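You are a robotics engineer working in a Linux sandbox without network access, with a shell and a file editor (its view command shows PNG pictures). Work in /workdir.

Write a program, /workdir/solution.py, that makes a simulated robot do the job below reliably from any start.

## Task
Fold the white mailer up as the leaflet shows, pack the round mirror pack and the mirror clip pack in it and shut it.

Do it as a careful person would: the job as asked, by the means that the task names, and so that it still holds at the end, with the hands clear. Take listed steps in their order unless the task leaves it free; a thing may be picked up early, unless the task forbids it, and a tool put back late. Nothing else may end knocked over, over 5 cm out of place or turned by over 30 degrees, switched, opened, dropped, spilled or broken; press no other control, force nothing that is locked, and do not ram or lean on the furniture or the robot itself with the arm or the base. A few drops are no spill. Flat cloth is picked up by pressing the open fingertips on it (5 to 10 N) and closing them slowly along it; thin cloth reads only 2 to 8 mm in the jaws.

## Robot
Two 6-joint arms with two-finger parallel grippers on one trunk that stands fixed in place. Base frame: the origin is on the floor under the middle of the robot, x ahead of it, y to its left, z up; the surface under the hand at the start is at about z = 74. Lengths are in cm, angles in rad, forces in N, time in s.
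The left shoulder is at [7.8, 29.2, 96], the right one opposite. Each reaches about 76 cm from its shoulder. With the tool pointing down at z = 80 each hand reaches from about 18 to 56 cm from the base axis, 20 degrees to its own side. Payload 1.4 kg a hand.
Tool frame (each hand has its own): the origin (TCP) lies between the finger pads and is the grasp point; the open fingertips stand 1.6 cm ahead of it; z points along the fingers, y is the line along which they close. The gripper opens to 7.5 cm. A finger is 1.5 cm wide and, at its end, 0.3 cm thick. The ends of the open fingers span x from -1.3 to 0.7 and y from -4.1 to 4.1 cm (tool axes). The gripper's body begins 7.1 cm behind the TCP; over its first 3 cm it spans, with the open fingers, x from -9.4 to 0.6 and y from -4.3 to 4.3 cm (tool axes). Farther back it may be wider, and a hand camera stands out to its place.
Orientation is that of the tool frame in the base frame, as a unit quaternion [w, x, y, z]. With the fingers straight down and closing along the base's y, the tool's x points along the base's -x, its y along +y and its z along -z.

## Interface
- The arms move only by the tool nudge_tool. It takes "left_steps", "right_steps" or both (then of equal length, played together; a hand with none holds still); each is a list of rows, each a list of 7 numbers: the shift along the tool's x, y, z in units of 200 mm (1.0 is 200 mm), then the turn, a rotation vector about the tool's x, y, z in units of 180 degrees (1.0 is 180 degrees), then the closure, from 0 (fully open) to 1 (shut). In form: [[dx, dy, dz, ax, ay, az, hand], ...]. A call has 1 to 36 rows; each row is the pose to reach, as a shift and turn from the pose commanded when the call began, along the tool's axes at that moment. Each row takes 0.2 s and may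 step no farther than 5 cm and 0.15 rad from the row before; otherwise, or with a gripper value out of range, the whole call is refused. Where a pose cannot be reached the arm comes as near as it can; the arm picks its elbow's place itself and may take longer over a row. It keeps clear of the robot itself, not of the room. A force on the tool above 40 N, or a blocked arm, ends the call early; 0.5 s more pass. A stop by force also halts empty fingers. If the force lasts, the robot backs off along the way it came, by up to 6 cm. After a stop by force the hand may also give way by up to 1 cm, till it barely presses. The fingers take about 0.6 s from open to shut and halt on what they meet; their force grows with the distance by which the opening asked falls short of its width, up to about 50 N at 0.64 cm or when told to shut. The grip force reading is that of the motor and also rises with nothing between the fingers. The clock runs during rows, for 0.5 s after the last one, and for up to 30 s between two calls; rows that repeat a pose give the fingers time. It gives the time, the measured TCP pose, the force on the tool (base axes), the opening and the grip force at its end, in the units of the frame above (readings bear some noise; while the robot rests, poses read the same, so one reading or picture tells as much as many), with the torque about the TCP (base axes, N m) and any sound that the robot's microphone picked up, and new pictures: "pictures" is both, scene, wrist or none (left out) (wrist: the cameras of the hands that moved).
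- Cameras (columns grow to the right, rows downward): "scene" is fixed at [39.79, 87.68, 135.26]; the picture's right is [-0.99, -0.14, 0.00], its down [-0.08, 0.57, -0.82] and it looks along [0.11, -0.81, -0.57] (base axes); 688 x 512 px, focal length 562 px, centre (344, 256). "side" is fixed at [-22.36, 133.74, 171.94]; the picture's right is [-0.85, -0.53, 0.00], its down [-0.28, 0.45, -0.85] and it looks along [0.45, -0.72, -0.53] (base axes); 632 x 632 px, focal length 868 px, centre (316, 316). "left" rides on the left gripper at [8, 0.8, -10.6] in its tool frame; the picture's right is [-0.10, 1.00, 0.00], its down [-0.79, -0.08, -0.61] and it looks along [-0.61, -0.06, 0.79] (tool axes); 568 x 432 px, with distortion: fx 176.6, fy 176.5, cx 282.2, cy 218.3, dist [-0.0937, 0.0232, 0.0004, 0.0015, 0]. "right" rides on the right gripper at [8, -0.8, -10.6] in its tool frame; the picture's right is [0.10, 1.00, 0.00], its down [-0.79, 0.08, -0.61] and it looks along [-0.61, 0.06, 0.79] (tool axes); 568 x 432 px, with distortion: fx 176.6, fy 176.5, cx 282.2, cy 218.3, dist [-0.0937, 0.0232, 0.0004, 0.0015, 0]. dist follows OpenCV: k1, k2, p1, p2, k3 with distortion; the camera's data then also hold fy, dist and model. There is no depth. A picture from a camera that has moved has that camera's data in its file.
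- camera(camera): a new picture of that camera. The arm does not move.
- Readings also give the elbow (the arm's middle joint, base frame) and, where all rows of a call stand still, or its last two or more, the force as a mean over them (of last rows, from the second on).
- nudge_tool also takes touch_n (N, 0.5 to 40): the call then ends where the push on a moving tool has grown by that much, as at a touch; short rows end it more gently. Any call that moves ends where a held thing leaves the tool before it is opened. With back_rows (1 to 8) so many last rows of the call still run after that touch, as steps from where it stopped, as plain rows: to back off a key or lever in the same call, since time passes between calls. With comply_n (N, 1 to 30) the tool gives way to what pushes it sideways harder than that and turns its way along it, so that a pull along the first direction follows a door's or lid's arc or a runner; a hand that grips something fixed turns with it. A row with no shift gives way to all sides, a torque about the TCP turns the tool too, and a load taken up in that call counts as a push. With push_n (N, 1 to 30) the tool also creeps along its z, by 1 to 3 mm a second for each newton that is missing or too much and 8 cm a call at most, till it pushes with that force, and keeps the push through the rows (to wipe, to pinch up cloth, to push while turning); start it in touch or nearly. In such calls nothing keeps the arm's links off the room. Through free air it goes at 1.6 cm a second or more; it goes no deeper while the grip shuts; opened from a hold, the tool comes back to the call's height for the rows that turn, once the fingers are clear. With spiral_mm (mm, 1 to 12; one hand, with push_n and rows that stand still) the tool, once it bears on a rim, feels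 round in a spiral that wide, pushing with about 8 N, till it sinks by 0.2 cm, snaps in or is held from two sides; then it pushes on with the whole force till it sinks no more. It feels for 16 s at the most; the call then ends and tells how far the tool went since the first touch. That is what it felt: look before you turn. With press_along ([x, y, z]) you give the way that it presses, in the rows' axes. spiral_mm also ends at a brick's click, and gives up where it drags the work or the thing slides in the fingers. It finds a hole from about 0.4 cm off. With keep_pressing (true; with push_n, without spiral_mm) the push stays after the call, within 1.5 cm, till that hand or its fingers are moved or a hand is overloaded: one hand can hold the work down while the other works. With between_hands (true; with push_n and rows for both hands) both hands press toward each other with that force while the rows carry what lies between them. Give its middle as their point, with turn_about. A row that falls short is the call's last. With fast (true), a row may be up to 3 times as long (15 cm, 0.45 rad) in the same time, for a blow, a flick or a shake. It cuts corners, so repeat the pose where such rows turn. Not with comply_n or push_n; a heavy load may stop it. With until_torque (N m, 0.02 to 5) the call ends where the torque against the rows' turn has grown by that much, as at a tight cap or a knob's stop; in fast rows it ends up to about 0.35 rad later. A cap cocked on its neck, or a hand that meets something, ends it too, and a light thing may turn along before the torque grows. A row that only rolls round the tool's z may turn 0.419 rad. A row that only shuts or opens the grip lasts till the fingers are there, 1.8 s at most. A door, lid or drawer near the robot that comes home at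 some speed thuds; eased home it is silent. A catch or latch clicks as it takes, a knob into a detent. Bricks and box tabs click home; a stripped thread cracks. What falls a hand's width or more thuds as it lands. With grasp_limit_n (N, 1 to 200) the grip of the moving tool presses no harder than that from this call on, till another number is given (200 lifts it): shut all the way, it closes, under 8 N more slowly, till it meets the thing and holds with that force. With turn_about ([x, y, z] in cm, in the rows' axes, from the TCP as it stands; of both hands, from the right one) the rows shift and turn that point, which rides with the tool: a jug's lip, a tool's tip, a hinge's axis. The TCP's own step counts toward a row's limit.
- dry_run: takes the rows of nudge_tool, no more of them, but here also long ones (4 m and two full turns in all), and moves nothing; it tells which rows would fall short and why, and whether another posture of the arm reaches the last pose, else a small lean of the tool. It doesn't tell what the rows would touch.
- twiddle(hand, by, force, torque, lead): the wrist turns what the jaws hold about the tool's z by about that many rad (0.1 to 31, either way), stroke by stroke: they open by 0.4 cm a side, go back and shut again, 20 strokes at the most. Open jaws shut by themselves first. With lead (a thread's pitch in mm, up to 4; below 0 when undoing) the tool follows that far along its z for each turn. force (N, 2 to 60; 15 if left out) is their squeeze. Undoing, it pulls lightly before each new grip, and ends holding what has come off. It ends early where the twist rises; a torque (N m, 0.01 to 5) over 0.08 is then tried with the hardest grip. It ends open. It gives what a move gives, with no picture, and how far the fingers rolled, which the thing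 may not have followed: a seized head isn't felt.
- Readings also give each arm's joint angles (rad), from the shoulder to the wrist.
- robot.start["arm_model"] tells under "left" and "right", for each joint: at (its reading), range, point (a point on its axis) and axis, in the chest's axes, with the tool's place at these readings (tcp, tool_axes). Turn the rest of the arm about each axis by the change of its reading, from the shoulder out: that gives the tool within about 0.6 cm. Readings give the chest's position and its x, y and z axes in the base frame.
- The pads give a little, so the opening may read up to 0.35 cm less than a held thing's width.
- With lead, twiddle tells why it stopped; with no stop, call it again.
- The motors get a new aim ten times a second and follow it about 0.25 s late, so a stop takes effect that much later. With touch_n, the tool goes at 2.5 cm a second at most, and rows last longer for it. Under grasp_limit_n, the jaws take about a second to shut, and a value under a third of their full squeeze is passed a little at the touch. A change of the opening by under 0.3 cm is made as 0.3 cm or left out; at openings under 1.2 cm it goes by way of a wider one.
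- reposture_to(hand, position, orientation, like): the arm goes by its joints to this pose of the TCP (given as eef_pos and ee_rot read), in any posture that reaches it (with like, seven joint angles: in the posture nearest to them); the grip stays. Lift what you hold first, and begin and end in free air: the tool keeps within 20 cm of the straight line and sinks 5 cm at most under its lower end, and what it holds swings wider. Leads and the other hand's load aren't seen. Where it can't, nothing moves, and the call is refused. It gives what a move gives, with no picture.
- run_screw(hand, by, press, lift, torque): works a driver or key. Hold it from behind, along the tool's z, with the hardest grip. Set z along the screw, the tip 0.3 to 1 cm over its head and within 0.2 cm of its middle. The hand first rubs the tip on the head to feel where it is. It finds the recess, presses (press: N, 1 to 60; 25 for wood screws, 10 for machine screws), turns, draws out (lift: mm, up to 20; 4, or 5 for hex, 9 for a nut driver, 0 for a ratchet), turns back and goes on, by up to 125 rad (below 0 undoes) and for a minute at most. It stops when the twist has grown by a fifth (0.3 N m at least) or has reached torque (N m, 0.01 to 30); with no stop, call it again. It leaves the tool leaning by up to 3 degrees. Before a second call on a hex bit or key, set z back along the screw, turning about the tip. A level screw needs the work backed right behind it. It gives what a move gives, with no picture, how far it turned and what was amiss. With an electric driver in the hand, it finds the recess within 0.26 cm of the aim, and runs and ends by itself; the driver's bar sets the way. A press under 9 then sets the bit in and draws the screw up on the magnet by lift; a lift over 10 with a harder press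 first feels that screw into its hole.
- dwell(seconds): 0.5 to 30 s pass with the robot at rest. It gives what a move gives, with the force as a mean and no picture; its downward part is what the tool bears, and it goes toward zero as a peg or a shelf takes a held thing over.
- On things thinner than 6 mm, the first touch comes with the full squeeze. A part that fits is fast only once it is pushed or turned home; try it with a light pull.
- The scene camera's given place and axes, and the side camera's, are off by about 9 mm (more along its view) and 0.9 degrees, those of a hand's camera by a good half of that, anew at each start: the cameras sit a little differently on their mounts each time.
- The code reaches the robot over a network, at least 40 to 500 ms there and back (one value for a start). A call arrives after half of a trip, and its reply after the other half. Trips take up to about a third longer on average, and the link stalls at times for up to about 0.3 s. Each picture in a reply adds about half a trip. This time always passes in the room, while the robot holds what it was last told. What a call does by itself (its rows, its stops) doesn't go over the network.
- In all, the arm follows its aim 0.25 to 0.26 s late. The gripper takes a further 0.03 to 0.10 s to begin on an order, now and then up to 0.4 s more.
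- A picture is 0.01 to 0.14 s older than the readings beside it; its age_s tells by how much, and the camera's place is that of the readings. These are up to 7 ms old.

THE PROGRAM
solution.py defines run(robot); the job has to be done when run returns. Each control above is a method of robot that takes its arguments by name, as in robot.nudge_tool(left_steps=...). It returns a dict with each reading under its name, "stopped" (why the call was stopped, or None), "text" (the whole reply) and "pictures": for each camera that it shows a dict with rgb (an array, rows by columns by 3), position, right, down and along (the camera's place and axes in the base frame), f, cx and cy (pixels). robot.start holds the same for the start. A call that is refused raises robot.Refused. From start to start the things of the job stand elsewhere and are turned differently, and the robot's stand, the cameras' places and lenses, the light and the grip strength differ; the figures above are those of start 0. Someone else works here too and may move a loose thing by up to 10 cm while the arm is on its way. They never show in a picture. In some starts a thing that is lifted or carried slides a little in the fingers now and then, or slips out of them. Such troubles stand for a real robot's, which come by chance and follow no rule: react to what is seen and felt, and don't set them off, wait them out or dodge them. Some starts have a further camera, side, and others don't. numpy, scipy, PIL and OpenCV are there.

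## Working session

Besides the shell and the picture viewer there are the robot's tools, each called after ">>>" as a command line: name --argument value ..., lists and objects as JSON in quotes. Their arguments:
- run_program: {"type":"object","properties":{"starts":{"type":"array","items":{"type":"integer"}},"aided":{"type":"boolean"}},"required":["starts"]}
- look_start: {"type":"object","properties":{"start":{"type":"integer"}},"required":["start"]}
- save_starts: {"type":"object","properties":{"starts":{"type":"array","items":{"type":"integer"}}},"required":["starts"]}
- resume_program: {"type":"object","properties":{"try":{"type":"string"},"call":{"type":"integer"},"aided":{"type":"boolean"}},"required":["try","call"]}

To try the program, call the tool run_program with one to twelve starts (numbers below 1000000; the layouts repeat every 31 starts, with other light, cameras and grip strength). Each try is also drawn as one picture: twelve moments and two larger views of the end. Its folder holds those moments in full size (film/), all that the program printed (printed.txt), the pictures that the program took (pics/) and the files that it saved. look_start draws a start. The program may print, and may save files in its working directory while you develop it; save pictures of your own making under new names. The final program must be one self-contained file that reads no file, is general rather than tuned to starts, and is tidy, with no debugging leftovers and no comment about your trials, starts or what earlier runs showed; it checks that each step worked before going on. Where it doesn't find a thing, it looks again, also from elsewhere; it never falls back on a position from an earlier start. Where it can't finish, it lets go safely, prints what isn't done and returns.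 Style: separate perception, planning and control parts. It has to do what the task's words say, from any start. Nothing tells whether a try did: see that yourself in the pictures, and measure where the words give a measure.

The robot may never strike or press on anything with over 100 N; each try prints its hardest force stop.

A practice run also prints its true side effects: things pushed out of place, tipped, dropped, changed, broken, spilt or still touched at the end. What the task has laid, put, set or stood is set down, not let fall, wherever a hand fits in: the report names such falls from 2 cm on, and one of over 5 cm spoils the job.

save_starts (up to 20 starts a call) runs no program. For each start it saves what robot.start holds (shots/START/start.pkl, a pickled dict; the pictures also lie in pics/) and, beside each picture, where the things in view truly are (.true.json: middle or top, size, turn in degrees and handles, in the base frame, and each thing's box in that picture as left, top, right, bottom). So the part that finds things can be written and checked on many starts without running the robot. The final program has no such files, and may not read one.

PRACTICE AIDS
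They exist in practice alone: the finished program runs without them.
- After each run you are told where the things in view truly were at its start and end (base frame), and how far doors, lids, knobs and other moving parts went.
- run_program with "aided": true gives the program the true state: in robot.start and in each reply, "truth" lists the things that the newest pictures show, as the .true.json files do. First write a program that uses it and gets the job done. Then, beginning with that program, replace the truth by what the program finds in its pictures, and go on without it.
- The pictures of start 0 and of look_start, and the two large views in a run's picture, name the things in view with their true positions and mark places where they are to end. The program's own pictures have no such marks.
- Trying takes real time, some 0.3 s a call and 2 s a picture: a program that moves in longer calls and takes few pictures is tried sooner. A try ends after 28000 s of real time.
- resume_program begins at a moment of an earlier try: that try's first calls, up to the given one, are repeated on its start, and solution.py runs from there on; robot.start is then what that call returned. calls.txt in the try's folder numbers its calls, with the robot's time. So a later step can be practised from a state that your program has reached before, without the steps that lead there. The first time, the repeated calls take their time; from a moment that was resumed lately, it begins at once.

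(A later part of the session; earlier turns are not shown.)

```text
truly, at the start (base frame, cm): white mailer middle [41.3, 3.9, 74.1], turned -77.0 degrees; round mirror pack middle [49.8, 40.0, 75.0], turned 142.0 degrees; white mailer inside top [41.7, 4.0, 74.3], turned -77.0 degrees; mirror clip pack middle [52.8, -28.4, 75.0], turned 158.0 degrees; white mailer right front ear middle [34.6, -11.5, 74.1], turned to -0.0 degrees (shut 90.0, open 0.0); white mailer front wall middle [31.6, 1.7, 74.1], turned to 0.0 degrees (shut 90.0, open 0.0); white mailer right outer wall middle [44.4, -10.0, 74.1], turned to 0.0 degrees (shut 90.0, open 0.0); white mailer right wall top middle [45.2, -13.6, 74.1], turned to 0.0 degrees (shut 90.0, open 0.0); white mailer right inner wall middle [46.0, -17.1, 74.1], turned to 0.0 degrees (shut 90.0, open 0.0); white mailer right back ear middle [53.9, -7.1, 74.1], turned to 0.0 degrees (shut 90.0, open 0.0); white mailer left front ear middle [28.7, 14.9, 74.1], turned to -0.0 degrees (shut 90.0, open 0.0); white mailer back wall middle [51.1, 6.1, 74.1], turned to -0.0 degrees (shut 90.0, open 0.0); white mailer left outer wall middle [38.2, 17.7, 74.1], turned to 0.0 degrees (shut 90.0, open 0.0); white mailer left inner wall middle [36.6, 24.9, 74.1], turned to 0.0 degrees (shut 90.0, open 0.0); white mailer left wall top middle [37.4, 21.3, 74.1], turned to 0.0 degrees (shut 90.0, open 0.0); white mailer right lid wing middle [63.5, -3.7, 74.1], turned to 0.0 degrees (shut 90.0, open 0.0)
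truly, at the end (base frame, cm): white mailer middle [37.9, -3.5, 74.1], turned -1.0 degrees; round mirror pack middle [33.6, -2.9, 75.3], turned -180.0 degrees; white mailer inside top [37.9, -3.1, 74.3], turned -1.0 degrees; mirror clip pack middle [41.0, -3.2, 75.3], turned -3.0 degrees; white mailer front wall middle [37.7, -10.2, 77.5], turned to 89.2 degrees (shut 90.0, open 0.0); white mailer tuck flap middle [37.7, -9.9, 77.4], turned to 88.7 degrees (shut 90.0, open 0.0); white mailer back wall middle [38.1, 3.1, 77.5], turned to 91.1 degrees (shut 90.0, open 0.0); white mailer left front ear middle [27.3, -6.9, 77.4], turned to 89.6 degrees (shut 90.0, open 0.0); white mailer left back ear middle [27.5, 0.3, 77.3], turned to 89.6 degrees (shut 90.0, open 0.0); white mailer left wall top middle [27.4, -3.2, 80.9], turned to 88.9 degrees (shut 90.0, open 0.0); white mailer lid middle [37.9, -3.5, 80.6], turned to 90.9 degrees (shut 90.0, open 0.0); white mailer left lid wing middle [28.6, -3.3, 78.1], turned to 100.1 degrees (shut 90.0, open 0.0); white mailer left inner wall middle [27.8, -3.3, 77.6], turned to 90.5 degrees (shut 90.0, open 0.0); white mailer left outer wall middle [27.0, -3.2, 77.5], turned to 89.6 degrees (shut 90.0, open 0.0); white mailer right front ear middle [48.3, -7.5, 77.4], turned to 89.6 degrees (shut 90.0, open 0.0); white mailer right wall top middle [48.4, -3.8, 80.9], turned to 90.0 degrees (shut 90.0, open 0.0)
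truly, parts that move: white mailer right front ear turns from 90 (shut) to 0 (open) degrees: -0 at the start, -72 to 138.6 on the way, 89.6 at the end; white mailer front wall turns from 90 (shut) to 0 (open) degrees: 0 at the start, 0 to 159.2 on the way, 89.2 at the end; white mailer right outer wall turns from 90 (shut) to 0 (open) degrees: 0 at the start, -0.1 to 90.4 on the way, 89.6 at the end; white mailer right wall top turns from 90 (shut) to 0 (open) degrees: 0 at the start, -1.4 to 99.6 on the way, 90 at the end; white mailer right inner wall turns from 90 (shut) to 0 (open) degrees: 0 at the start, -0.1 to 106.8 on the way, 89.4 at the end; white mailer right back ear turns from 90 (shut) to 0 (open) degrees: 0 at the start, -71.9 to 137.1 on the way, 89.6 at the end; white mailer left front ear turns from 90 (shut) to 0 (open) degrees: -0 at the start, -72 to 140.6 on the way, 89.6 at the end; white mailer back wall turns from 90 (shut) to 0 (open) degrees: -0 at the start, -0.1 to 159.2 on the way, 91.1 at the end
The mailer is folded, packed and shut.

start 138: the program ran to its end; ended at 1455 s after 482 calls; force stops 0; side effects: none; picture: runs/142_start138/film.png
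truly, at the start (base frame, cm): white mailer middle [40.9, 3.1, 74.1], turned -52.0 degrees; round mirror pack middle [48.3, 36.3, 75.0], turned 177.0 degrees; white mailer inside top [41.3, 3.4, 74.3], turned -52.0 degrees; mirror clip pack middle [41.2, -38.5, 75.0], turned 47.0 degrees; white mailer front wall middle [33.1, -3.1, 74.1], turned to 0.0 degrees (shut 90.0, open 0.0); white mailer right front ear middle [41.6, -13.6, 74.1], turned to -0.0 degrees (shut 90.0, open 0.0); white mailer left front ear middle [24.8, 7.5, 74.1], turned to -0.0 degrees (shut 90.0, open 0.0); white mailer right outer wall middle [49.8, -8.0, 74.1], turned to 0.0 degrees (shut 90.0, open 0.0); white mailer left outer wall middle [32.1, 14.2, 74.1], turned to 0.0 degrees (shut 90.0, open 0.0); white mailer left wall top middle [29.8, 17.1, 74.1], turned to 0.0 degrees (shut 90.0, open 0.0); white mailer left inner wall middle [27.6, 20.0, 74.1], turned to 0.0 degrees (shut 90.0, open 0.0); white mailer right wall top middle [52.1, -10.9, 74.1], turned to 0.0 degrees (shut 90.0, open 0.0); white mailer right inner wall middle [54.3, -13.7, 74.1], turned to 0.0 degrees (shut 90.0, open 0.0); white mailer left back ear middle [40.3, 19.8, 74.1], turned to 0.0 degrees (shut 90.0, open 0.0); white mailer back wall middle [48.8, 9.3, 74.1], turned to -0.0 degrees (shut 90.0, open 0.0); white mailer right back ear middle [57.1, -1.3, 74.1], turned to 0.0 degrees (shut 90.0, open 0.0)
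truly, at the end (base frame, cm): white mailer middle [38.8, -4.1, 74.1], turned -5.0 degrees; round mirror pack middle [34.0, -3.4, 75.3], turned 178.0 degrees; white mailer inside top [38.8, -3.7, 74.3], turned -5.0 degrees; white mailer front wall middle [38.2, -10.8, 77.5], turned to 89.3 degrees (shut 90.0, open 0.0); white mailer tuck flap middle [38.3, -10.5, 77.4], turned to 88.6 degrees (shut 90.0, open 0.0); white mailer back wall middle [39.3, 2.4, 77.5], turned to 91.1 degrees (shut 90.0, open 0.0); white mailer left front ear middle [28.0, -6.9, 77.4], turned to 89.6 degrees (shut 90.0, open 0.0); white mailer left back ear middle [28.6, 0.3, 77.3], turned to 89.6 degrees (shut 90.0, open 0.0); white mailer left wall top middle [28.3, -3.3, 80.9], turned to 88.8 degrees (shut 90.0, open 0.0); white mailer lid middle [38.8, -4.1, 80.6], turned to 91.0 degrees (shut 90.0, open 0.0); white mailer left lid wing middle [29.7, -3.4, 78.2], turned to 103.0 degrees (shut 90.0, open 0.0); white mailer left inner wall middle [28.7, -3.3, 77.6], turned to 90.6 degrees (shut 90.0, open 0.0); white mailer left outer wall middle [28.0, -3.2, 77.5], turned to 89.6 degrees (shut 90.0, open 0.0); white mailer right front ear middle [49.0, -8.7, 77.4], turned to 89.6 degrees (shut 90.0, open 0.0); white mailer right wall top middle [49.3, -5.0, 80.9], turned to 89.5 degrees (shut 90.0, open 0.0); white mailer right lid wing middle [48.1, -4.9, 78.1], turned to 98.1 degrees (shut 90.0, open 0.0)
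truly, parts that move: white mailer front wall turns from 90 (shut) to 0 (open) degrees: 0 at the start, 0 to 157.5 on the way, 89.3 at the end; white mailer right front ear turns from 90 (shut) to 0 (open) degrees: -0 at the start, -66.6 to 139.1 on the way, 89.6 at the end; white mailer left front ear turns from 90 (shut) to 0 (open) degrees: -0 at the start, -66.6 to 141.2 on the way, 89.6 at the end; white mailer right outer wall turns from 90 (shut) to 0 (open) degrees: 0 at the start, -0.1 to 90.4 on the way, 89.6 at the end; white mailer left outer wall turns from 90 (shut) to 0 (open) degrees: 0 at the start, -0.1 to 90.6 on the way, 89.6 at the end; white mailer left wall top turns from 90 (shut) to 0 (open) degrees: 0 at the start, -1 to 99.5 on the way, 88.8 at the end; white mailer left inner wall turns from 90 (shut) to 0 (open) degrees: 0 at the start, 0 to 108 on the way, 90.6 at the end; white mailer right wall top turns from 90 (shut) to 0 (open) degrees: 0 at the start, -1.2 to 99.6 on the way, 89.5 at the end
The mailer is folded, packed and shut.
```

```bash
cd /workdir && ls runs/142_start138 runs/142_start138/film && cat runs/142_start133/printed.txt
```

```text
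runs/142_start138:
calls.txt
film
film.png
pics
printed.txt
solution.py

runs/142_start138/film:
00_0s.png
01_43s.png
02_98s.png
03_142s.png
04_204s.png
05_330s.png
06_469s.png
07_738s.png
08_875s.png
09_1027s.png
10_1270s.png
11_1455s.png
Trouble with moving the mirror clip pack aside: stopped in row 8 (right hand): the held thing left the tool
Trouble with packing the mirror clip pack: stopped in row 6 (right hand): the held thing left the tool
Trouble with packing the mirror clip pack: stopped in row 6 (right hand): the held thing left the tool
The mailer is folded, packed and shut.
```

View /workdir/runs/142_start138/film.png

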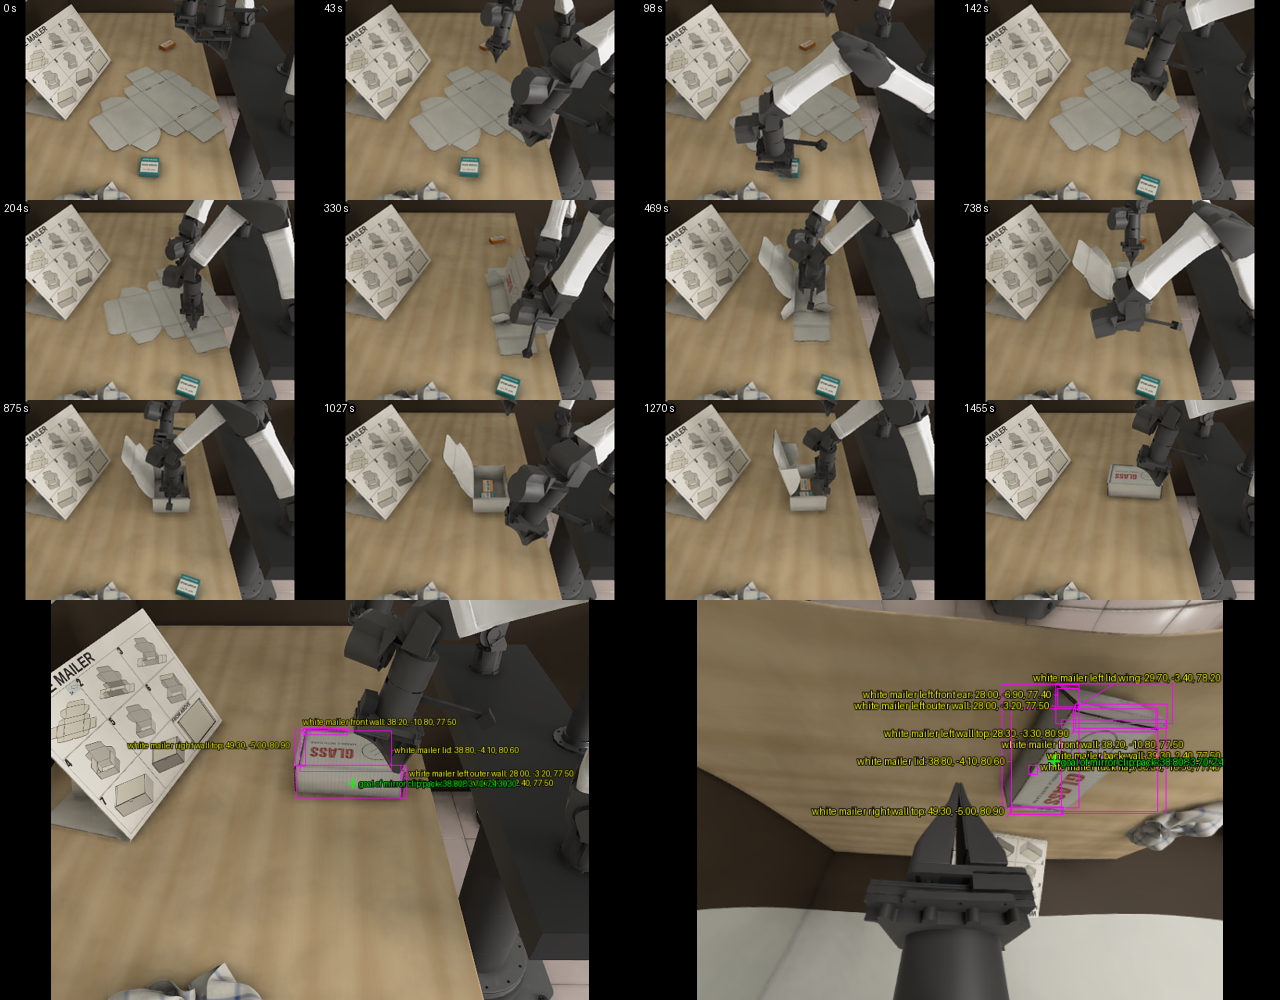

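View /workdir/runs/142_start133/film.png

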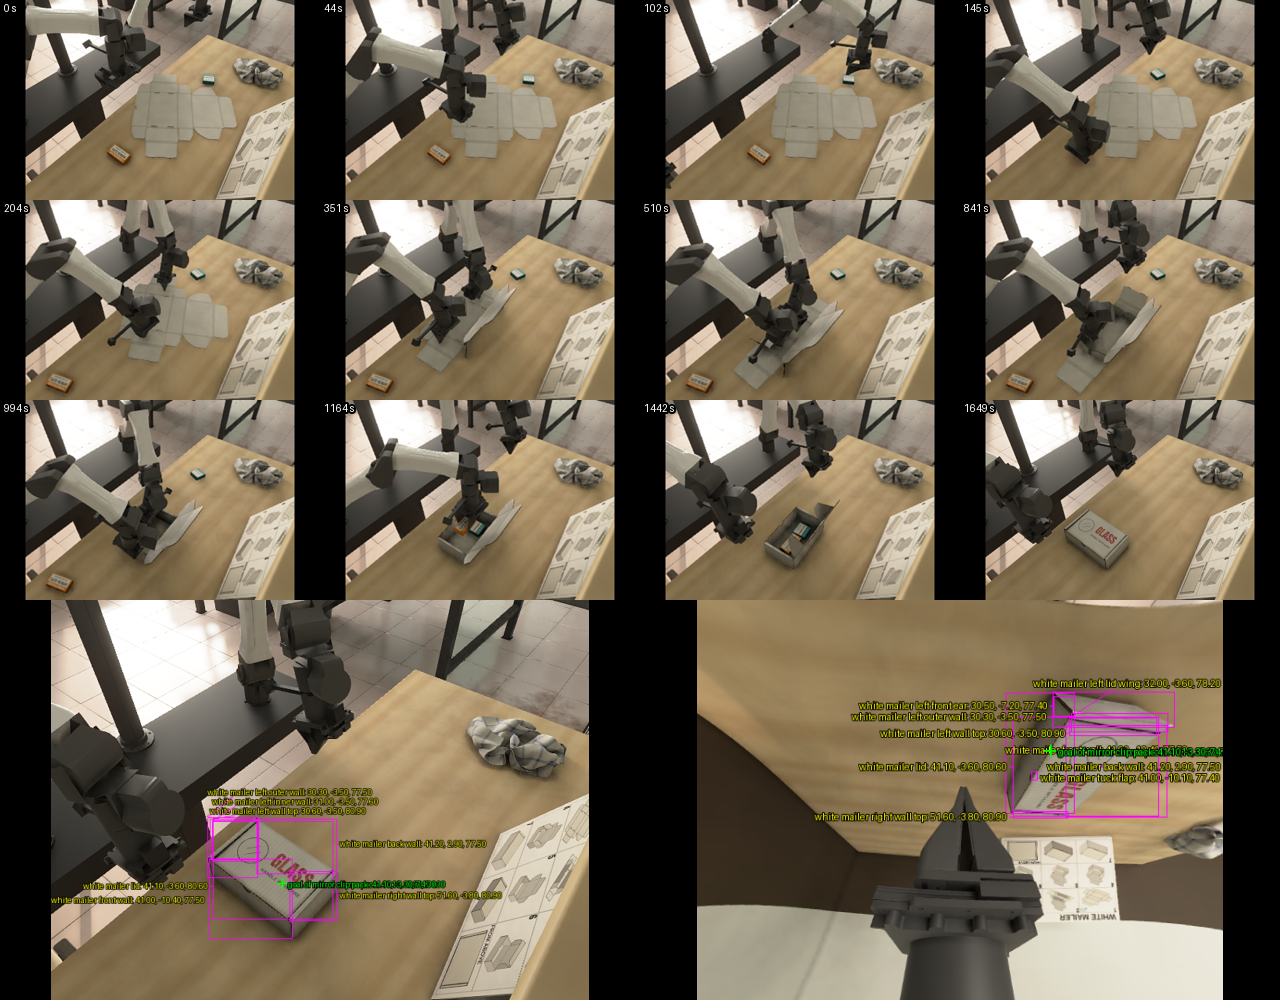

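```bash
cd /workdir && python - <<'E'
from PIL import Image
a=Image.open('runs/142_start138/film/10_1270s.png'); b=Image.open('runs/142_start138/film/11_1455s.png')
print(a.size)
w,h=a.size
box=(int(w*.3),int(h*.05),int(w*.75),int(h*.65))
A=a.crop(box).resize((620,615),Image.LANCZOS);B=b.crop(box).resize((620,615),Image.LANCZOS)
m=Image.new('RGB',(1240,615));m.paste(A,(0,0));m.paste(B,(620,0));m.save('v/m.png')
E
grep -n -i "stop\|limit" runs/142_start155/calls.txt | head; grep -n -i "stop\|limit" runs/142_start131/calls.txt | grep -v grasp_limit | head; head -5 runs/142_start131/calls.txt
```

```text
(640, 400)
1 2.6 s nudge_tool
2 6.8 s nudge_tool
3 7.2 s camera
4 11.5 s nudge_tool
5 11.9 s camera
```

View /workdir/v/m.png

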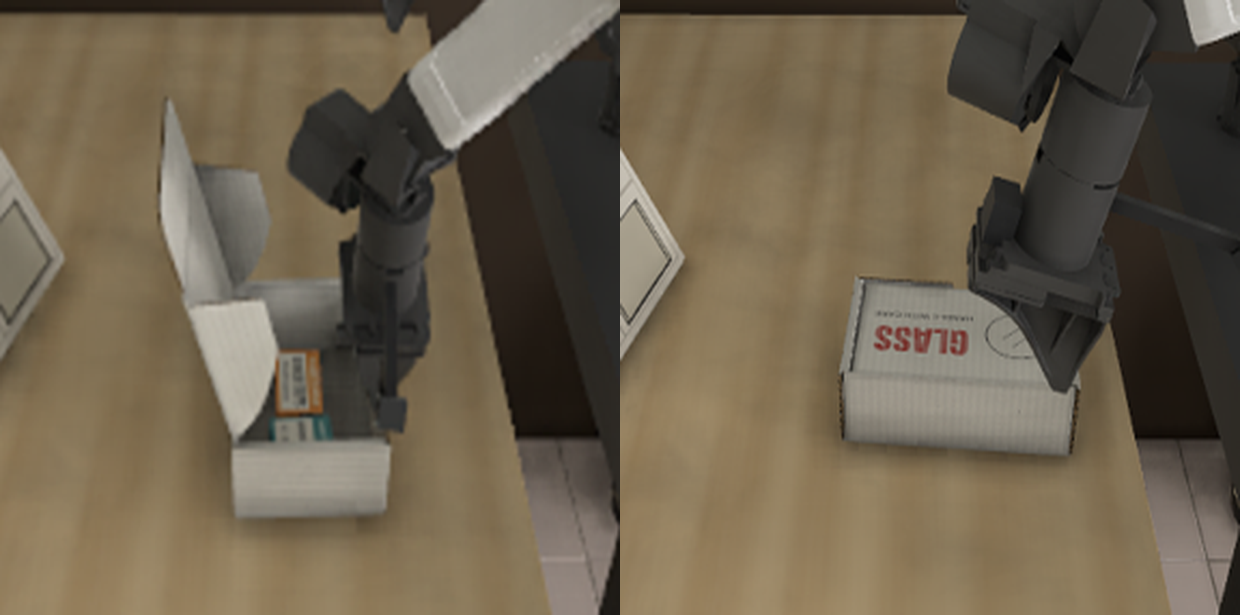

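```bash
cd /workdir && grep -n "^class \|^def \|^    def \|^# " mailer.py | sed -n 1,260p | awk -F: '{printf "%s:%s; ", $1, substr($2,1,48)} END{print ""}' | sed 's/    def //g; s/def //g'
```

```text
20:class Trouble(Exception); 24:class GiveUp(Exception); 28:# ==============================================; 29:# Geometry; 30:# ==============================================; 39:vec(*values); 43:cross(a, b); 49:from_rotvec(v); 53:to_rotvec(R); 57:turn(axis, degrees); 61:pose(R=np.eye(3), p=ZERO); 67:inverse(M); 71:apply(M, points); 75:twist(x); 80:planar(x, y, heading, z=0.0); 84:heading_of(M); 88:wrap(degrees, period=360); 92:placing(point, p, R); 97:between(A, B, share, point); 103:gap(A, B); 108:# ==============================================; 109:# Models; 110:# ==============================================; 125:lay_out_blank(); 127:both_sides(half); 159:panel_frames(angles); 169:carried_by(name); 174:within(name, points, margin=0.0); 182:for_side(angles, side); 188:class Mailer; 192:__getitem__(self, crease); 195:folded(self, changes); 198:shifted(self, x, y, heading); 201:for_side(self, side); 215:block(near, far, counts); 227:fingers(opening); 233:class Arm; 243:__init__(self, model, chest, mount); 253:chain(self, q); 263:gravity(self, q); 269:true_chain(self, q, errors=None); 275:camera(self, q, errors=None); 279:solve(self, goal, q, true=True); 297:reaches(self, goal, q); 303:friction_lag(self, q); 309:deflection(self, q, wrench); 314:solids(self, q, opening); 322:# ==============================================; 323:# Perception; 324:# ==============================================; 326:camera_pose(picture); 331:class View; 334:__init__(self, picture, camera, solids); 356:project(self, points); 368:onto_plane(self, uv, z); 376:sample(image, uv); 379:shows(self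, uv); 385:# ---- The table seen from above ---------------; 392:from_above(view, table); 402:footprint(frame, points, margin=0.0); 408:find_blank(view, table); 425:# ---- The mailer's edges in a picture ---------; 427:sample_outlines(); 453:world_frames(mailer); 457:first_hit(frames, eye, points, skip); 469:expected_edges(view, mailer, panels=None); 503:edge_strength(view, edges, offsets); 516:match_edges(view, edges, reach); 528:refine(views, mailer, slack, reaches, camera; 566:edges_found(views, mailer, panels=None, tole; 577:is_seen(views, mailer, share); 582:locate_camera(view, mailer, reaches=(24, 16,; 588:sight_blank(view, guess=None); 600:guess_blank(views); 610:calibrate(arms, sightings, blank); 617:split(x); 620:misfit(x); 632:# ---- Following the mailer while it is folded -; 638:evidence(views, mailer); 644:scan_crease(views, mailer, crease); 646:guess(angle); 658:best_fit(views, guesses, slack, reaches=(12,; 665:track(views, mailer, outcome, fixed=()); 688:# ---- The table's edge, free places and the pac; 690:step_lines(view, blank); 692:looks(points); 708:find_table_edge(views, blank); 714:free_ground(views, table, edge); 724:pack_corners(pack); 729:pack_blobs(view, pack, least); 746:fit_pack(view, pack, blob, level, hidden); 752:outline(x); 757:misfit(x); 767:find_pack(views, pack, mailer); 789:# ==============================================; 790:# Planning; 792:# Routes are lists of waypoints in the mailer's ; 793:# work, with the right one helping; the control ; 794:# ==============================================; 797:class Waypoint; 809:but(self, *offset, **changes); 812:pushing(self, force, flex=0.08); 817:by(*shift, **rest); 821:both(waypoint); 826:leaning(yaw=0, toward=0, tilt=0); 831:pointing(bearing, dip); 836:tool_axes(fingers_along, jaws_along);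 843:sin(degrees); 847:cos(degrees); 851:fingertip(side, opening, x=TIP[0]); 856:touching(frame, name, spot, R, shape=np.vsta; 864:pressing(spot, R, force, height); 871:letting_up(height); 875:# ---- Where the hands wait and look from, and w; 888:class Station(namedtuple('Station', 'x y heading; 889:frame(self, table); 892:holds(self, mailer); 897:front_overhangs(edge); 902:plan_stations(edge); 916:drag_grips(mailer, goal); 924:# ---- Lifting a flap that lies flat -----------; 932:astride(outward, lean, tip_over=1.5); 938:flap_pivot(flap, R, point, p, force); 945:# ---- The back wall, by the lid's wing as a han; 947:wing_handle(back, lid, wing, swivel, out=0.0; 953:wing_scoop(); 962:wing_loaded(back, lid, wing, swivel, wall_mo; 970:wing_swivel(back); 974:wing_approach(mailer); 981:back_wall_overfold(start, top); 988:back_wall_return(); 993:wing_release(); 998:# ---- The front wall --------------------------; 1003:front_edge(start, angle, share=1.0, depth=1.; 1017:front_wall_sweep(start, top); 1027:front_wall_ease(angle); 1035:# ---- Ears and side walls ---------------------; 1042:ear_fold(mailer, wall, top); 1047:at(angle, share=1.0, off=0.0, speed=1.2); 1061:ear_handle(mailer, wall, angle); 1069:over_side_wall(tilt, pitch=-8); 1074:# The angle of the outer wall and the bend betwe; 1075:# inner wall's crease; the tilt and pitch of the; 1084:# Only a push close to the wall's narrow top bre; 1096:bend_of(mailer); 1100:is_closed(mailer); 1104:on_inner_wall(stage, off=0.0, speed=1.0); 1114:at_rest(stage, outer, bend); 1118:side_wall_raise(mailer); 1131:side_wall_roll(mailer); 1144:on_side_wall(force, opening, **rest); 1150:inner_wall_handle(outer, slope, out=0.0); 1158:# ---- The packs -------------------------------; 1164:is_packed(pack, frame, mailer, tries); 1170:work_area(frames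); 1178:cell_of(p); 1182:parking_spot(ground, taken, here, shoulder); 1196:grasp_axes(pack, frame, shoulder); 1206:hovering(p, R); 1210:reaching_for(p, R); 1216:setting_down(p, R); 1223:# ---- The tuck flap and the wings -------------; 1225:lid_frames(rise, tuck=0.0); 1230:rise_of(mailer); 1234:tuck_handle(rise, tuck, out=0.0); 1240:tuck_loaded(rise, tuck, share=1.0); 1249:tuck_crease(mailer, top); 1258:wing_grip(lid, wing, out=0.0); 1264:wing_crease(mailer); 1275:wing_flatten(mailer, top); 1280:at(angle, share=1.0, out=0.0); 1292:# ---- Shutting the lid; 1294:from_behind(dip); 1298:sideways(frame); 1302:over_the_top(); 1308:lid_push(start, rise, share=1.0); 1315:wall_stop(wall, spot); 1322:lid_corner(rise, tuck, lean=22, dip=None); 1338:tuck_way(mailer, top); 1345:# ==============================================; 1346:# Control; 1347:# ==============================================; 1354:read_pose(reply, name); 1359:class Hand; 1362:__init__(self, name, start); 1372:read(self, reply); 1377:pose(self); 1380:stay(self); 1383:commands(self, path); 1401:row(self, command, opening); 1407:interpolate(routes); 1425:within_limits(last, rows); 1436:class Motion; 1439:__init__(self, robot); 1444:call(self, tool, **arguments); 1455:wait(self, seconds); 1458:view(self, name, picture=None); 1464:follow(self, routes, hold=1, grip=None); 1477:play(self, hands, rows, options); 1502:take_stop(self, resuming); 1510:anchor(self, name); 1520:class Work; 1523:__init__(self, motion, frame, mirrored=F; 1528:local(self, M); 1531:tip(self, role, point=TIP); 1534:aim(self, role); 1537:opening(self, role); 1540:targets(self, role, route); 1551:reaches(self, role, route); 1555:first_reachable(self, role, waypoints); 1560:move(self, left=None, right=None, hold=1; 1566:# ---- Skills; 1568:drag(work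, mailer, frame, force=7); 1590:tow(work, frame); 1603:lift_flap(work, flap, tries, force=15); 1629:hold_floor(work, spot, R, force); 1633:raise_back_wall(work, mailer, top); 1647:raise_front_wall(work, mailer, top, force=19; 1648:braced(route); 1661:ease_front_wall(work, angle); 1667:fold_ear(work, mailer, wall, top); 1677:right_wall(work, mailer, wall); 1687:seat_side_wall(work, light=6, firm=25); 1703:raise_outer_wall(work, mailer); 1718:raise_side_wall(work, mailer); 1727:close_side_wall(work, mailer); 1740:choose_grasp(work, pack, frame); 1751:grasp_pack(work, pack, p, R); 1757:holds(work, pack); 1761:check_hold(work, pack); 1766:carry_pack(work, pack, p, R, height); 1768:set_down(spot, axes); 1788:hold_tray(work); 1792:crease_by_handle(work, routes, squeeze, rest; 1808:flatten_wing(work, mailer, top); 1817:lower_lid(work, mailer, depth); 1830:shut_lid(work, mailer, top); 1832:braced(*route); 1850:# ==============================================; 1851:# The job; 1852:# ==============================================; 1854:# A step's skill gets the hands (w), the mailer ; 1855:# Its outcome gives the angles at which the crea; 1861:wall_steps(mailer, edge); 1880:ear_steps(mailer, side); 1887:side_wall_steps(mailer, side, latched, tries; 1906:tray_steps(mailer, edge, latched, tries); 1917:lid_steps(mailer); 1939:class Job; 1940:__init__(self, robot); 1950:run(self); 1962:on_table(self, side='left'); 1965:at_mailer(self, side='left'); 1968:stand_by(self, *offset); 1972:back_out(self); 1987:attempt(self, name, action); 2000:look(self, outcome=None); 2010:observe(self, views, outcome); 2022:survey(self); 2037:calibrate_on(self, blank); 
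```

```bash
cd /workdir && sed -n 924,1033p mailer.py && sed -n 1436,1518p mailer.py && sed -n 1600,1666p mailer.py
```

```text
# ---- Lifting a flap that lies flat -----------------------------------------------------

Flap = namedtuple('Flap', 'hinge outward length lean lift room rest')
WING_FLAP = Flap(vec(20.5, WING_CREASE, 0), EY, WING_END - WING_CREASE, 30, 45, 0.6, 3)
FRONT_FLAP = Flap(vec(-HALF_DEPTH, 4, 0), -EX, WALL, 20, 36, 0.85, 10)
INNER_FLAP = Flap(vec(0, INNER_CREASE, 0), EY, INNER_END - INNER_CREASE, 16, 37, 0.7, 5)


def astride(outward, lean, tip_over=1.5):
    """Jaws across a flap, the hand leaning along its crease and a little over its hinge."""
    along, jaws = (EX, EY) if abs(outward[1]) > 0.5 else (-EY, EX)
    return turn(cross(UP, outward), tip_over) @ tool_axes(along * sin(lean) - UP * cos(lean), jaws)


def flap_pivot(flap, R, point, p, force):
    """The hand tips over about the finger that stands on the hinge, so the other one lifts the edge."""
    angles = [3, *np.linspace(0, flap.lift, int(flap.lift / 6) + 2)[1:]]
    return [Waypoint(p, turn(cross(flap.outward, UP), a) @ R, point=point, force=force, speed=0.25 if a < 4 else 1.3)
            for a in angles]


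# ---- The back wall, by the lid's wing as a handle ----------------------------------------

def wing_handle(back, lid, wing, swivel, out=0.0, above=0.0):
    frame = panel_frames({'back': back, 'lid': lid, 'left wing': wing})['left wing']
    R = frame[:3, :3] @ tool_axes(vec(sin(swivel), -cos(swivel), 0), -UP)
    return Waypoint(apply(frame, (19.2, 12, CARD / 2 + above)) - out * R[:, 2], R)


def wing_scoop():
    """The lower finger slides under the lifted wing."""
    handle = wing_handle(0, 0, 30, wing_swivel(0), above=1.2)
    lower = fingertip(-handle.R[2, 1], 3.8)
    beside = Waypoint(vec(19.5, 16.5, 0.7), handle.R, 3.75, lower)
    return [beside.but(-1.5, 2.5, 6.3), beside.but(0, 0.5, 2.3), beside.but(speed=1), beside.but(0, -2.9, 0, speed=0.7),
            handle.but(speed=0.7)]


def wing_loaded(back, lid, wing, swivel, wall_moment, lid_moment):
    """The handle with the wrench that bends the wall's and the lid's creases by these moments."""
    push = (wall_moment - lid_moment) / (WALL / 100)
    torque = (push * 0.058 * cos(lid) - lid_moment) * EY
    return wing_handle(back, lid, wing, swivel).pushing(push * vec(-sin(back), 0, cos(back)), 0.06).but(
        torque=torque, speed=1)


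def wing_swivel(back):
    return np.interp(back, (0, 100), (14, -28))


def wing_approach(mailer):
    """The open jaws come round a wing that stands clear of the table."""
    state = mailer['back'], mailer['lid'], mailer['left wing'], wing_swivel(mailer['back'])
    near = wing_handle(*state, out=7)
    return [near.but(0, 0, 3, opening=5), near, wing_handle(*state).but(speed=1)]


def back_wall_overfold(start, top):
    """Up with the lid straight, then on beyond upright with the lid bent back."""
    up = [wing_loaded(a, 3, np.interp(a, (40, 100), (30, 10)), wing_swivel(a), 0.1 + a / 300, 0.05 + a / 600)
          for a in (15, 30, 45, 60, 75, 90, 102) if a > start]
    return up + [wing_loaded(a, 105 - a, 6, -28, 0.1 + a / 350, (105 - a) / 220) for a in (115, 128, top)]


def back_wall_return():
    return [wing_loaded(*state, 0) for state in ((140, -38, 6, -28, 0.3), (120, -32, 8, -28, 0.15),
                                                 (100, -25, 10, -25, 0), (88, -22, 10, -22, 0))]


def wing_release():
    away = wing_handle(88, -22, 10, -22, out=7)
    return away.but(R=turn(UP, 13) @ away.R, speed=1.5)


# ---- The front wall ----------------------------------------------------------------------

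LIFTED = 7      # from this angle on, a fingertip fits between the table and the wall's edge


def front_edge(start, angle, share=1.0, depth=1.1, out=0.0, speed=1.0):
    """The outer finger behind the front wall's free edge, which lies `depth` up the finger."""
    tip_over, opening, push, pull = (np.interp(angle, (10, 45, 65, 85, 105, 125, 145), row) for row in (
        (22, 22, 20, 15, 10, 5, 5), (7.5, 7.5, 6, 4.9, 4.9, 4.9, 4.9),
        (3, 4, 5.5, 6.5, 7.5, 8, 9), (3, 2, 2, 4, 4, 2, 0)))
    up, normal = vec(-cos(angle), 0, sin(angle)), vec(sin(angle), 0, cos(angle))
    slope = max(angle, 90 - tip_over)
    p = vec(-HALF_DEPTH - out, 2.5, CARD / 2) + WALL * up - CARD / 2 * normal - depth * vec(-cos(slope), 0, sin(slope))
    force = share * (push * np.clip((angle - start) / 15, 0, 1) * normal - pull * up)
    waypoint = Waypoint(p, astride(-EX, 33, tip_over), opening, fingertip(-1, opening, 0.3), speed=speed)
    waypoint = waypoint.pushing(force, 0.06)
    return waypoint.but(0, 0, max(0.0, 0.3 - waypoint.p[2])) if angle > 90 or start >= LIFTED else waypoint


def front_wall_sweep(start, top):
    """The way in under the edge, the overfold and the way back."""
    approach = [front_edge(start, start, 0, -5, 1.2, 3), front_edge(start, start, 0, -2, 1.2, 2),
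                front_edge(start, start, 0, 0, 0.9, 1), front_edge(start, start, 0, 1.1, 0.6, 0.25)]
    fold = [front_edge(start, start).but(rows=6), front_edge(start, start + 4, speed=0.2)]
    fold += [front_edge(start, a, speed=0.6 if a < 40 else 1) for a in np.linspace(start + 15, top, 6)]
    back = [front_edge(start, top * part, share) for part, share in ((0.88, 0.5), (0.74, 0.1), (0.6, 0), (0.48, 0))]
    return approach, fold, back


def front_wall_ease(angle):
    """Shut fingers push the front wall back out from inside."""
    R = astride(-EX, 25, 0)
    p = touching(panel_frames({'front': angle})['front'], 'front', (-11.8, 6), R, inside=True)
    start = Waypoint(p + 3.5 * EX, R, 0)
    return [start.but(0, 0, 6), start.but(speed=1.5), Waypoint(p, speed=0.8), start.but(speed=1), start.but(0, 0, 6)]

class Motion:
    """All talk with the robot."""

    def __init__(self, robot):
        self.robot = robot
        self.hands = {name: Hand(name, robot.start) for name in HANDS}
        self.clicks = 0

    def call(self, tool, **arguments):
        try:
            reply = getattr(self.robot, tool)(**arguments)
        except self.robot.Refused as refusal:
            raise Trouble(f'{tool} was refused: {refusal}') from refusal
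        if 'left_eef_pos' in reply:
            for hand in self.hands.values():
                hand.read(reply)
        self.clicks += sum(line.count('click') for line in reply['text'].splitlines() if line.startswith('heard'))
        return reply

    def wait(self, seconds):
        self.call('dwell', seconds=seconds)

    def view(self, name, picture=None):
        picture = picture or self.call('camera', camera=name)['pictures'][name]
        own, other = self.hands[name], self.hands[OTHER[name]]
        solids = own.arm.solids(own.q, own.opening)[:-1] + other.arm.solids(other.q, other.opening)
        return View(picture, own.arm.camera(own.q), solids)

    def follow(self, routes, hold=1, grip=None):
        """Plays routes of targets (by hand's name); then `hold` rows stand still."""
        hands = [self.hands[name] for name in routes]
        paths = interpolate([[hand.target] + routes[hand.name] for hand in hands])
        commands, trends = zip(*(hand.commands(path) for hand, path in zip(hands, paths)))
        for hand, trend in zip(hands, trends):
            hand.trend = trend
        rows = [Row(*pair) for pair in zip(zip(*commands), zip(*paths))]
        rows += rows[-1:] * hold
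        while rows:
            rows = within_limits([hand.command for hand in hands], rows)
            rows = rows[self.play(hands, rows[:MOST_ROWS], {} if grip is None else {'grasp_limit_n': grip}):]

    def play(self, hands, rows, options):
        """Sends rows to the robot, and tells how many of them are done."""
        steps = {f'{hand.name}_steps': [hand.row(row.commands[k], row.targets[k].opening) for row in rows]
                 for k, hand in enumerate(hands)}
        reply = self.call('nudge_tool', **steps, **options)
        slip = re.search(r'row (\d+).*left the tool', reply['stopped'] or '')
        short = re.search(r'out of reach.*?row (\d+).*short by ([\d.]+) cm and ([\d.]+) rad', reply['text'])
        done = int((slip or short)[1]) if slip or short else len(rows)
        for hand, command, target in zip(hands, *rows[done - 1]):
            hand.command, hand.target = command, target
        # Card that slides off open jaws is reported like a dropped load, and does no harm.
        if slip and any(hand.target.opening > 0.5 for hand in hands):
            self.take_stop(resuming=[hand for hand in self.hands.values() if hand not in hands])
        elif reply['stopped']:
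            self.take_stop(resuming=[])
            for hand in self.hands.values():
                hand.stay()
            raise Trouble(reply['stopped'].split(';')[0])
        elif short:
            for hand in hands:
                hand.doubt += 0.1 + float(short[2]) + 5 * float(short[3])
            if max(hand.doubt for hand in hands) > 1.5:
                raise Trouble('an arm fell short of its way')
        return done

    def take_stop(self, resuming):
        """A stop leaves both hands commanded to where they stand; those resuming go back to their commands."""
        commands = [hand.command for hand in resuming]
        for hand in self.hands.values():
            hand.command, hand.doubt = hand.measured, 0.1
        for hand, command in zip(resuming, commands):
            self.play([hand], within_limits([hand.command], [Row([command], [hand.target])] * 2), {})

    def anchor(self, name):
        """Makes sure, in free air, that the robot holds the very command that the hand believes."""
        hand = self.hands[name]
        if hand.doubt:
            x, y, z, w = Rotation.from_matrix(hand.command[:3, :3]).as_quat()
            self.call('reposture_to', hand=name, position=hand.command[:3, 3].tolist(),
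                      orientation=[float(v) for v in (w, x, y, z)], like=np.insert(hand.q, 2, 0).tolist())
            hand.doubt = 0.0

    work.move([by(0, 0, 10)] + over_the_top() * sideways(frame))


def lift_flap(work, flap, tries, force=15):
    """Pinches a flat flap between its hinge and its edge, and levers the edge up."""
    R, down = astride(flap.outward, flap.lean), -force * UP
    room = flap.room + (0, 0.3, -0.25)[tries % 3]
    middle = vec(TIP[0] - np.clip(5 * R[2, 0], -0.7, 0.7), 0, TIP[2])
    aim = place = flap.hinge + flap.outward * (flap.length + room - SPAN / 2)
    work.move([Waypoint(place + 9 * UP, R, SPAN, middle), Waypoint(place + 3 * UP, point=middle)])
    for retry in (True, True, False):
        work.move([Waypoint(aim + UP, point=middle, speed=1), Waypoint(aim, point=middle, speed=0.4),
                   Waypoint(force=down, speed=1)])
        error = (work.tip('left', middle) - place) @ flap.outward
        if abs(error) < 0.2 or not retry:
            break
        aim = aim - error * flap.outward
        work.move([Waypoint(speed=1.5), by(0, 0, 1.5, speed=1)])
    # The outer finger sticks on the table unless the hand draws it a little toward the edge.
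    drawn = down - 1.5 * flap.outward
    work.move(Waypoint(opening=SPAN - max(0.35, room + error), force=drawn), hold=4, grip=30)
    work.move(Waypoint(opening=flap.length - 2.2, force=drawn), hold=3, grip=13)
    pivot = fingertip(-R[:, 1] @ flap.outward, work.opening('left'), middle[0])
    work.move(flap_pivot(flap, R, pivot, apply(work.aim('left'), pivot) * (1, 1, 0) + 0.1 * UP, down))
    work.wait(flap.rest + 4 * tries)
    work.move([Waypoint(opening=SPAN, force=0.8 * down), Waypoint(speed=1), by(*(2 * flap.outward + 2.6 * UP), speed=1),
               by(*(3 * flap.outward + 5 * UP), R=R)])


def hold_floor(work, spot, R, force):
    work.move(right=pressing(spot, R, force, 10))


def raise_back_wall(work, mailer, top):
    hold_floor(work, (-2, -3), leaning(90, 10, 30), 16)
    work.move(wing_scoop() if mailer['back'] < 10 else wing_approach(mailer))
    work.move(Waypoint(opening=0), hold=8, grip=25)
    if not 0.08 < work.opening('left') < 0.8:
        raise Trouble('the jaws missed the wing')
    work.move(back_wall_overfold(mailer['back'], top))
    work.wait(25)
    work.move(back_wall_return())
    work.move(Waypoint(opening=4.5), hold=3)
    work.move(wing_release())
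    work.move(right=letting_up(10))


def raise_front_wall(work, mailer, top, force=19):
    def braced(route):
        work.move(route, [Waypoint(force=vec(-0.6 * w.force[0], 0, -force)) for w in route])

    approach, fold, back = front_wall_sweep(mailer['front'], top)
    hold_floor(work, (1.8, -5.5), leaning(85, 80, 27), force)
    work.move(approach, grip=30)
    braced(fold)
    work.wait(25)
    braced(back)
    work.move(by(-1, 1, 6))
    work.move(right=letting_up(10))


def ease_front_wall(work, angle):
    hold_floor(work, (0, -6.5), leaning(90, 90, 22), 12)
    work.move(front_wall_ease(angle))
    work.move(right=letting_up(10))
```

```bash
cd /workdir && sed -n 1850,2036p mailer.py; cat res.sh; cat lg.sh
```

```text
# ======================================================================================
# The job
# ======================================================================================

# A step's skill gets the hands (w), the mailer as its side sees it (m) and the number of earlier tries (n).
# Its outcome gives the angles at which the creases are expected to come to rest.
Step = namedtuple('Step', 'name station side skill outcome')
MOST_TRIES = 6
SIDE_WALL = {f'left {panel}': 90 for panel in ('outer', 'top', 'inner', 'front ear', 'back ear')}


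def wall_steps(mailer, edge):
    """The front and the back wall can be overfolded only while their ears stand out."""
    if mailer['back'] < 10 and mailer['left wing'] < 11:
        yield Step('lifting a wing', 'back', 'left', lambda w, m, n: lift_flap(w, WING_FLAP, n), {'left wing': 16})
    if mailer['back'] < 74:
        yield Step('raising the back wall', 'back', 'left', lambda w, m, n: raise_back_wall(w, m, 158),
                   {'back': 83, 'lid': -27, 'left wing': 15, 'left back ear': -41, 'right back ear': -41})
    if mailer['front'] < LIFTED and not front_overhangs(edge):
        yield Step('lifting the front wall', 'front', 'left',
                   lambda w, m, n: lift_flap(w, FRONT_FLAP, n), {'front': 11})
    if mailer['front'] < 76:
        yield Step('raising the front wall', 'front' if front_overhangs(edge) else 'sweep', 'left',
                   lambda w, m, n: raise_front_wall(w, m, 155 + 3 * n),
                   {'front': 90, 'left front ear': -42, 'right front ear': -42})
    if mailer['front'] > 89:
        yield Step('easing the front wall', 'tray', 'left',
                   lambda w, m, n: ease_front_wall(w, 79 - 3 * n), {'front': 84})


def ear_steps(mailer, side):
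    for wall in ('front', 'back'):
        if mailer[f'{side} {wall} ear'] < 75 and mailer[f'{side} outer'] < 20:
            yield Step(f'folding the {side} {wall} ear', 'tray', side,
                       lambda w, m, n, wall=wall: fold_ear(w, m, wall, 135 + 4 * n), {f'left {wall} ear': 84})


def side_wall_steps(mailer, side, latched, tries):
    """A side wall rolls over the ears only if their walls stand upright; the first one closed keeps them so."""
    outer, bend = mailer[f'{side} outer'], bend_of(mailer.for_side(side))
    if outer + bend < 6:
        yield Step(f'lifting the {side} wall', 'tray', side,
                   lambda w, m, n: lift_flap(w, INNER_FLAP, n), {'left inner': 13})
    if outer < 20 and bend > 40:
        yield Step(f'raising the {side} wall', 'tray', side, lambda w, m, n: raise_outer_wall(w, m), {'left outer': 42})
    if outer + bend < 50:
        yield Step(f'raising the {side} wall', 'tray', side, lambda w, m, n: raise_side_wall(w, m),
                   {'left outer': 48, 'left top': 3, 'left inner': 14})
    for wall in ('back', 'front'):
        name = f'righting the {wall} wall'
        if not latched and bend < 40 and mailer[wall] < 87 - 3 * tries[name]:
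            yield Step(name, 'tray', side, lambda w, m, n, wall=wall: right_wall(w, m, wall), {wall: 90})
    yield Step(f'closing the {side} wall', 'tray', side, lambda w, m, n: close_side_wall(w, m),
               {'front': 88, 'back': 88, **SIDE_WALL})


def tray_steps(mailer, edge, latched, tries):
    """The steps still needed to make a tray of the blank, in the leaflet's order."""
    open_sides = [side for side in HANDS if side not in latched]
    if not any(tries[f'folding the {name}'] and mailer[name] > 40 for name in CREASES if name.endswith('ear')):
        yield from wall_steps(mailer, edge)
    for side in open_sides:
        yield from ear_steps(mailer, side)
    for side in open_sides:
        yield from side_wall_steps(mailer, side, latched, tries)


def lid_steps(mailer):
    """The steps still needed to shut the packed tray. Only the tuck flap, once inside, keeps the lid down."""
    rise = rise_of(mailer)
    if rise < 4:
        return
    for side in HANDS:
        if mailer[f'{side} wing'] < 42:
            yield Step(f'creasing the {side} wing', 'lid flaps', side,
                       lambda w, m, n: crease_by_handle(w, wing_crease(m), 12, 4), {'left wing': 57, 'lid': -20})
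        if mailer[f'{side} wing'] < (93 if mailer['tuck'] < 42 else 84):
            yield Step(f'folding the {side} wing', 'lid flaps', side,
                       lambda w, m, n: flatten_wing(w, m, 172 + 2 * n), {'left wing': 97, 'lid': -17})
    if mailer['tuck'] < 42:
        yield Step('creasing the tuck flap', 'tuck', 'left',
                   lambda w, m, n: crease_by_handle(w, tuck_crease(m, 92), 40, 20), {'tuck': 54})
    if rise > 82:
        yield Step('lowering the lid', 'shut', 'left',
                   lambda w, m, n: lower_lid(w, m, 47 - 6 * n), {'lid': 16, 'back': 91})
    yield Step('shutting the lid', 'shut' if rise > 60 else 'half shut', 'left',
               lambda w, m, n: shut_lid(w, m, 124 + 2 * n), {'lid': 91, 'back': 91, 'tuck': 89})


class Job:
    def __init__(self, robot):
        self.motion = Motion(robot)
        self.first_views = [self.motion.view(name, robot.start['pictures'][name]) for name in HANDS]
        self.table, self.edge, self.mailer = TABLE, 0, None
        self.packs = {}                 # where each pack was last seen
        self.latched = set()            # the sides whose tabs have clicked home
        self.tries = Counter()
        self.stages = [('finding the mailer', self.survey), ('making room', self.make_room),
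                       ('folding the tray', self.fold_tray), ('packing', self.pack), ('shutting the lid', self.shut)]

    def run(self):
        try:
            while self.stages:
                self.stages[0][1]()
                self.stages.pop(0)
            print('The mailer is folded, packed and shut.')
        except (GiveUp, Trouble) as reason:
            print(f'Gave up ({reason}). Not done: {", ".join(name for name, _ in self.stages)}.')
            self.back_out()

    # ---- Moving about and looking ----------------------------------------------------------

    def on_table(self, side='left'):
        return Work(self.motion, planar(0, 0, 0, self.table), side == 'right')

    def at_mailer(self, side='left'):
        return Work(self.motion, self.mailer.frame, side == 'right')

    def stand_by(self, *offset):
        x, y = np.clip(self.mailer.frame[:2, 3], (34, -8), (44, 8))
        Work(self.motion, planar(x, y, 0, self.table)).move(*both(STANDBY.but(*offset)), hold=2)

    def back_out(self):
        """Lets go, draws the hands straight back and lifts them; a hand that holds the card down goes last."""
        for hand in sorted(self.motion.hands.values(), key=lambda hand: hand.opening < 0.1):
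            work = self.on_table(hand.name)
            hand.stay()
            try:
                work.move(Waypoint(opening=0 if hand.opening < 0.1 else 3.5 if hand.opening < 1 else SPAN), hold=4)
                if work.tip('left')[2] < 15 or work.aim('left')[2, 2] > -0.7:
                    work.move(work.first_reachable('left', [by(*(-7 * work.aim('left')[:3, 2] + lift * UP), speed=1.5)
                                                            for lift in (0, 2, -2, 4)] + [by(0, 0, 5)]))
                work.move(by(0, 0, max(0.1, 15 - work.tip('left')[2])))
                self.motion.anchor(hand.name)
            except Trouble as trouble:
                print(f'The {hand.name} hand could not back out: {trouble}')

    def attempt(self, name, action):
        """Runs an action, counts the try, and backs out of it if it goes wrong; tells whether it ran through."""
        if self.tries[name] >= MOST_TRIES:
            raise GiveUp(f'{name} failed {MOST_TRIES} times')
        self.tries[name] += 1
        try:
            action()
            return True
        except Trouble as trouble:
            print(f'Trouble with {name}: {trouble}')
            self.back_out()
            return False

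    def look(self, outcome=None):
        """Brings the mailer's place and angles up to date."""
        for offset in (ZERO, (0, 3, 7), (-2, -3, 3)):
            self.stand_by(*offset)
            for name in HANDS:
                self.motion.anchor(name)
            if self.observe([self.motion.view(name) for name in HANDS], outcome or {}):
                return
        raise GiveUp('the mailer is lost from sight')

    def observe(self, views, outcome):
        fixed = {crease: angle for side in self.latched for crease, angle in for_side(SIDE_WALL, side).items()}
        if len(self.latched) == 2:
            fixed['front'] = 89
        for view in views:
            view.table_edge = self.edge
        seen = track(views, self.mailer.folded(fixed), outcome, fixed)
        self.mailer = seen or self.mailer
        return seen is not None

    # ---- Finding the mailer --------------------------------------------------------------------

    def survey(self):
        """Finds the flat blank, calibrates the arms on it and finds the table's edge."""
        views = self.first_views
        for _ in range(4):
            self.on_table().move(*both(ASIDE))
            blank = guess_blank(views)
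            calibrated = blank is not None and self.calibrate_on(blank)
            self.on_table().move(*both(OVERVIEW), hold=2)
            views = [self.motion.view(name) for name in HANDS]
            if calibrated:
                self.table, self.edge = self.mailer.frame[2, 3], find_table_edge(views, self.mailer)
                self.on_table().move(*both(ASIDE))
                return
        raise GiveUp('the flat mailer was not found')

#!/bin/bash
# res.sh run call "options"
cat > /workdir/solution.py <<F
import sys; sys.path.insert(0,'/workdir')
import harness
def run(robot): harness.main(robot,$( [ "$1" = 0 ] && echo None || echo "'$(ls /workdir/runs/$1*/m$2.pkl)'" ),$3)
F
#!/bin/bash
# lg.sh [n-th last run] [width] 
d=$(ls -d /workdir/runs/* | tail -${1:-1} | head -1); echo $d; cat $d/log.txt | cut -c1-${2:-200}
```

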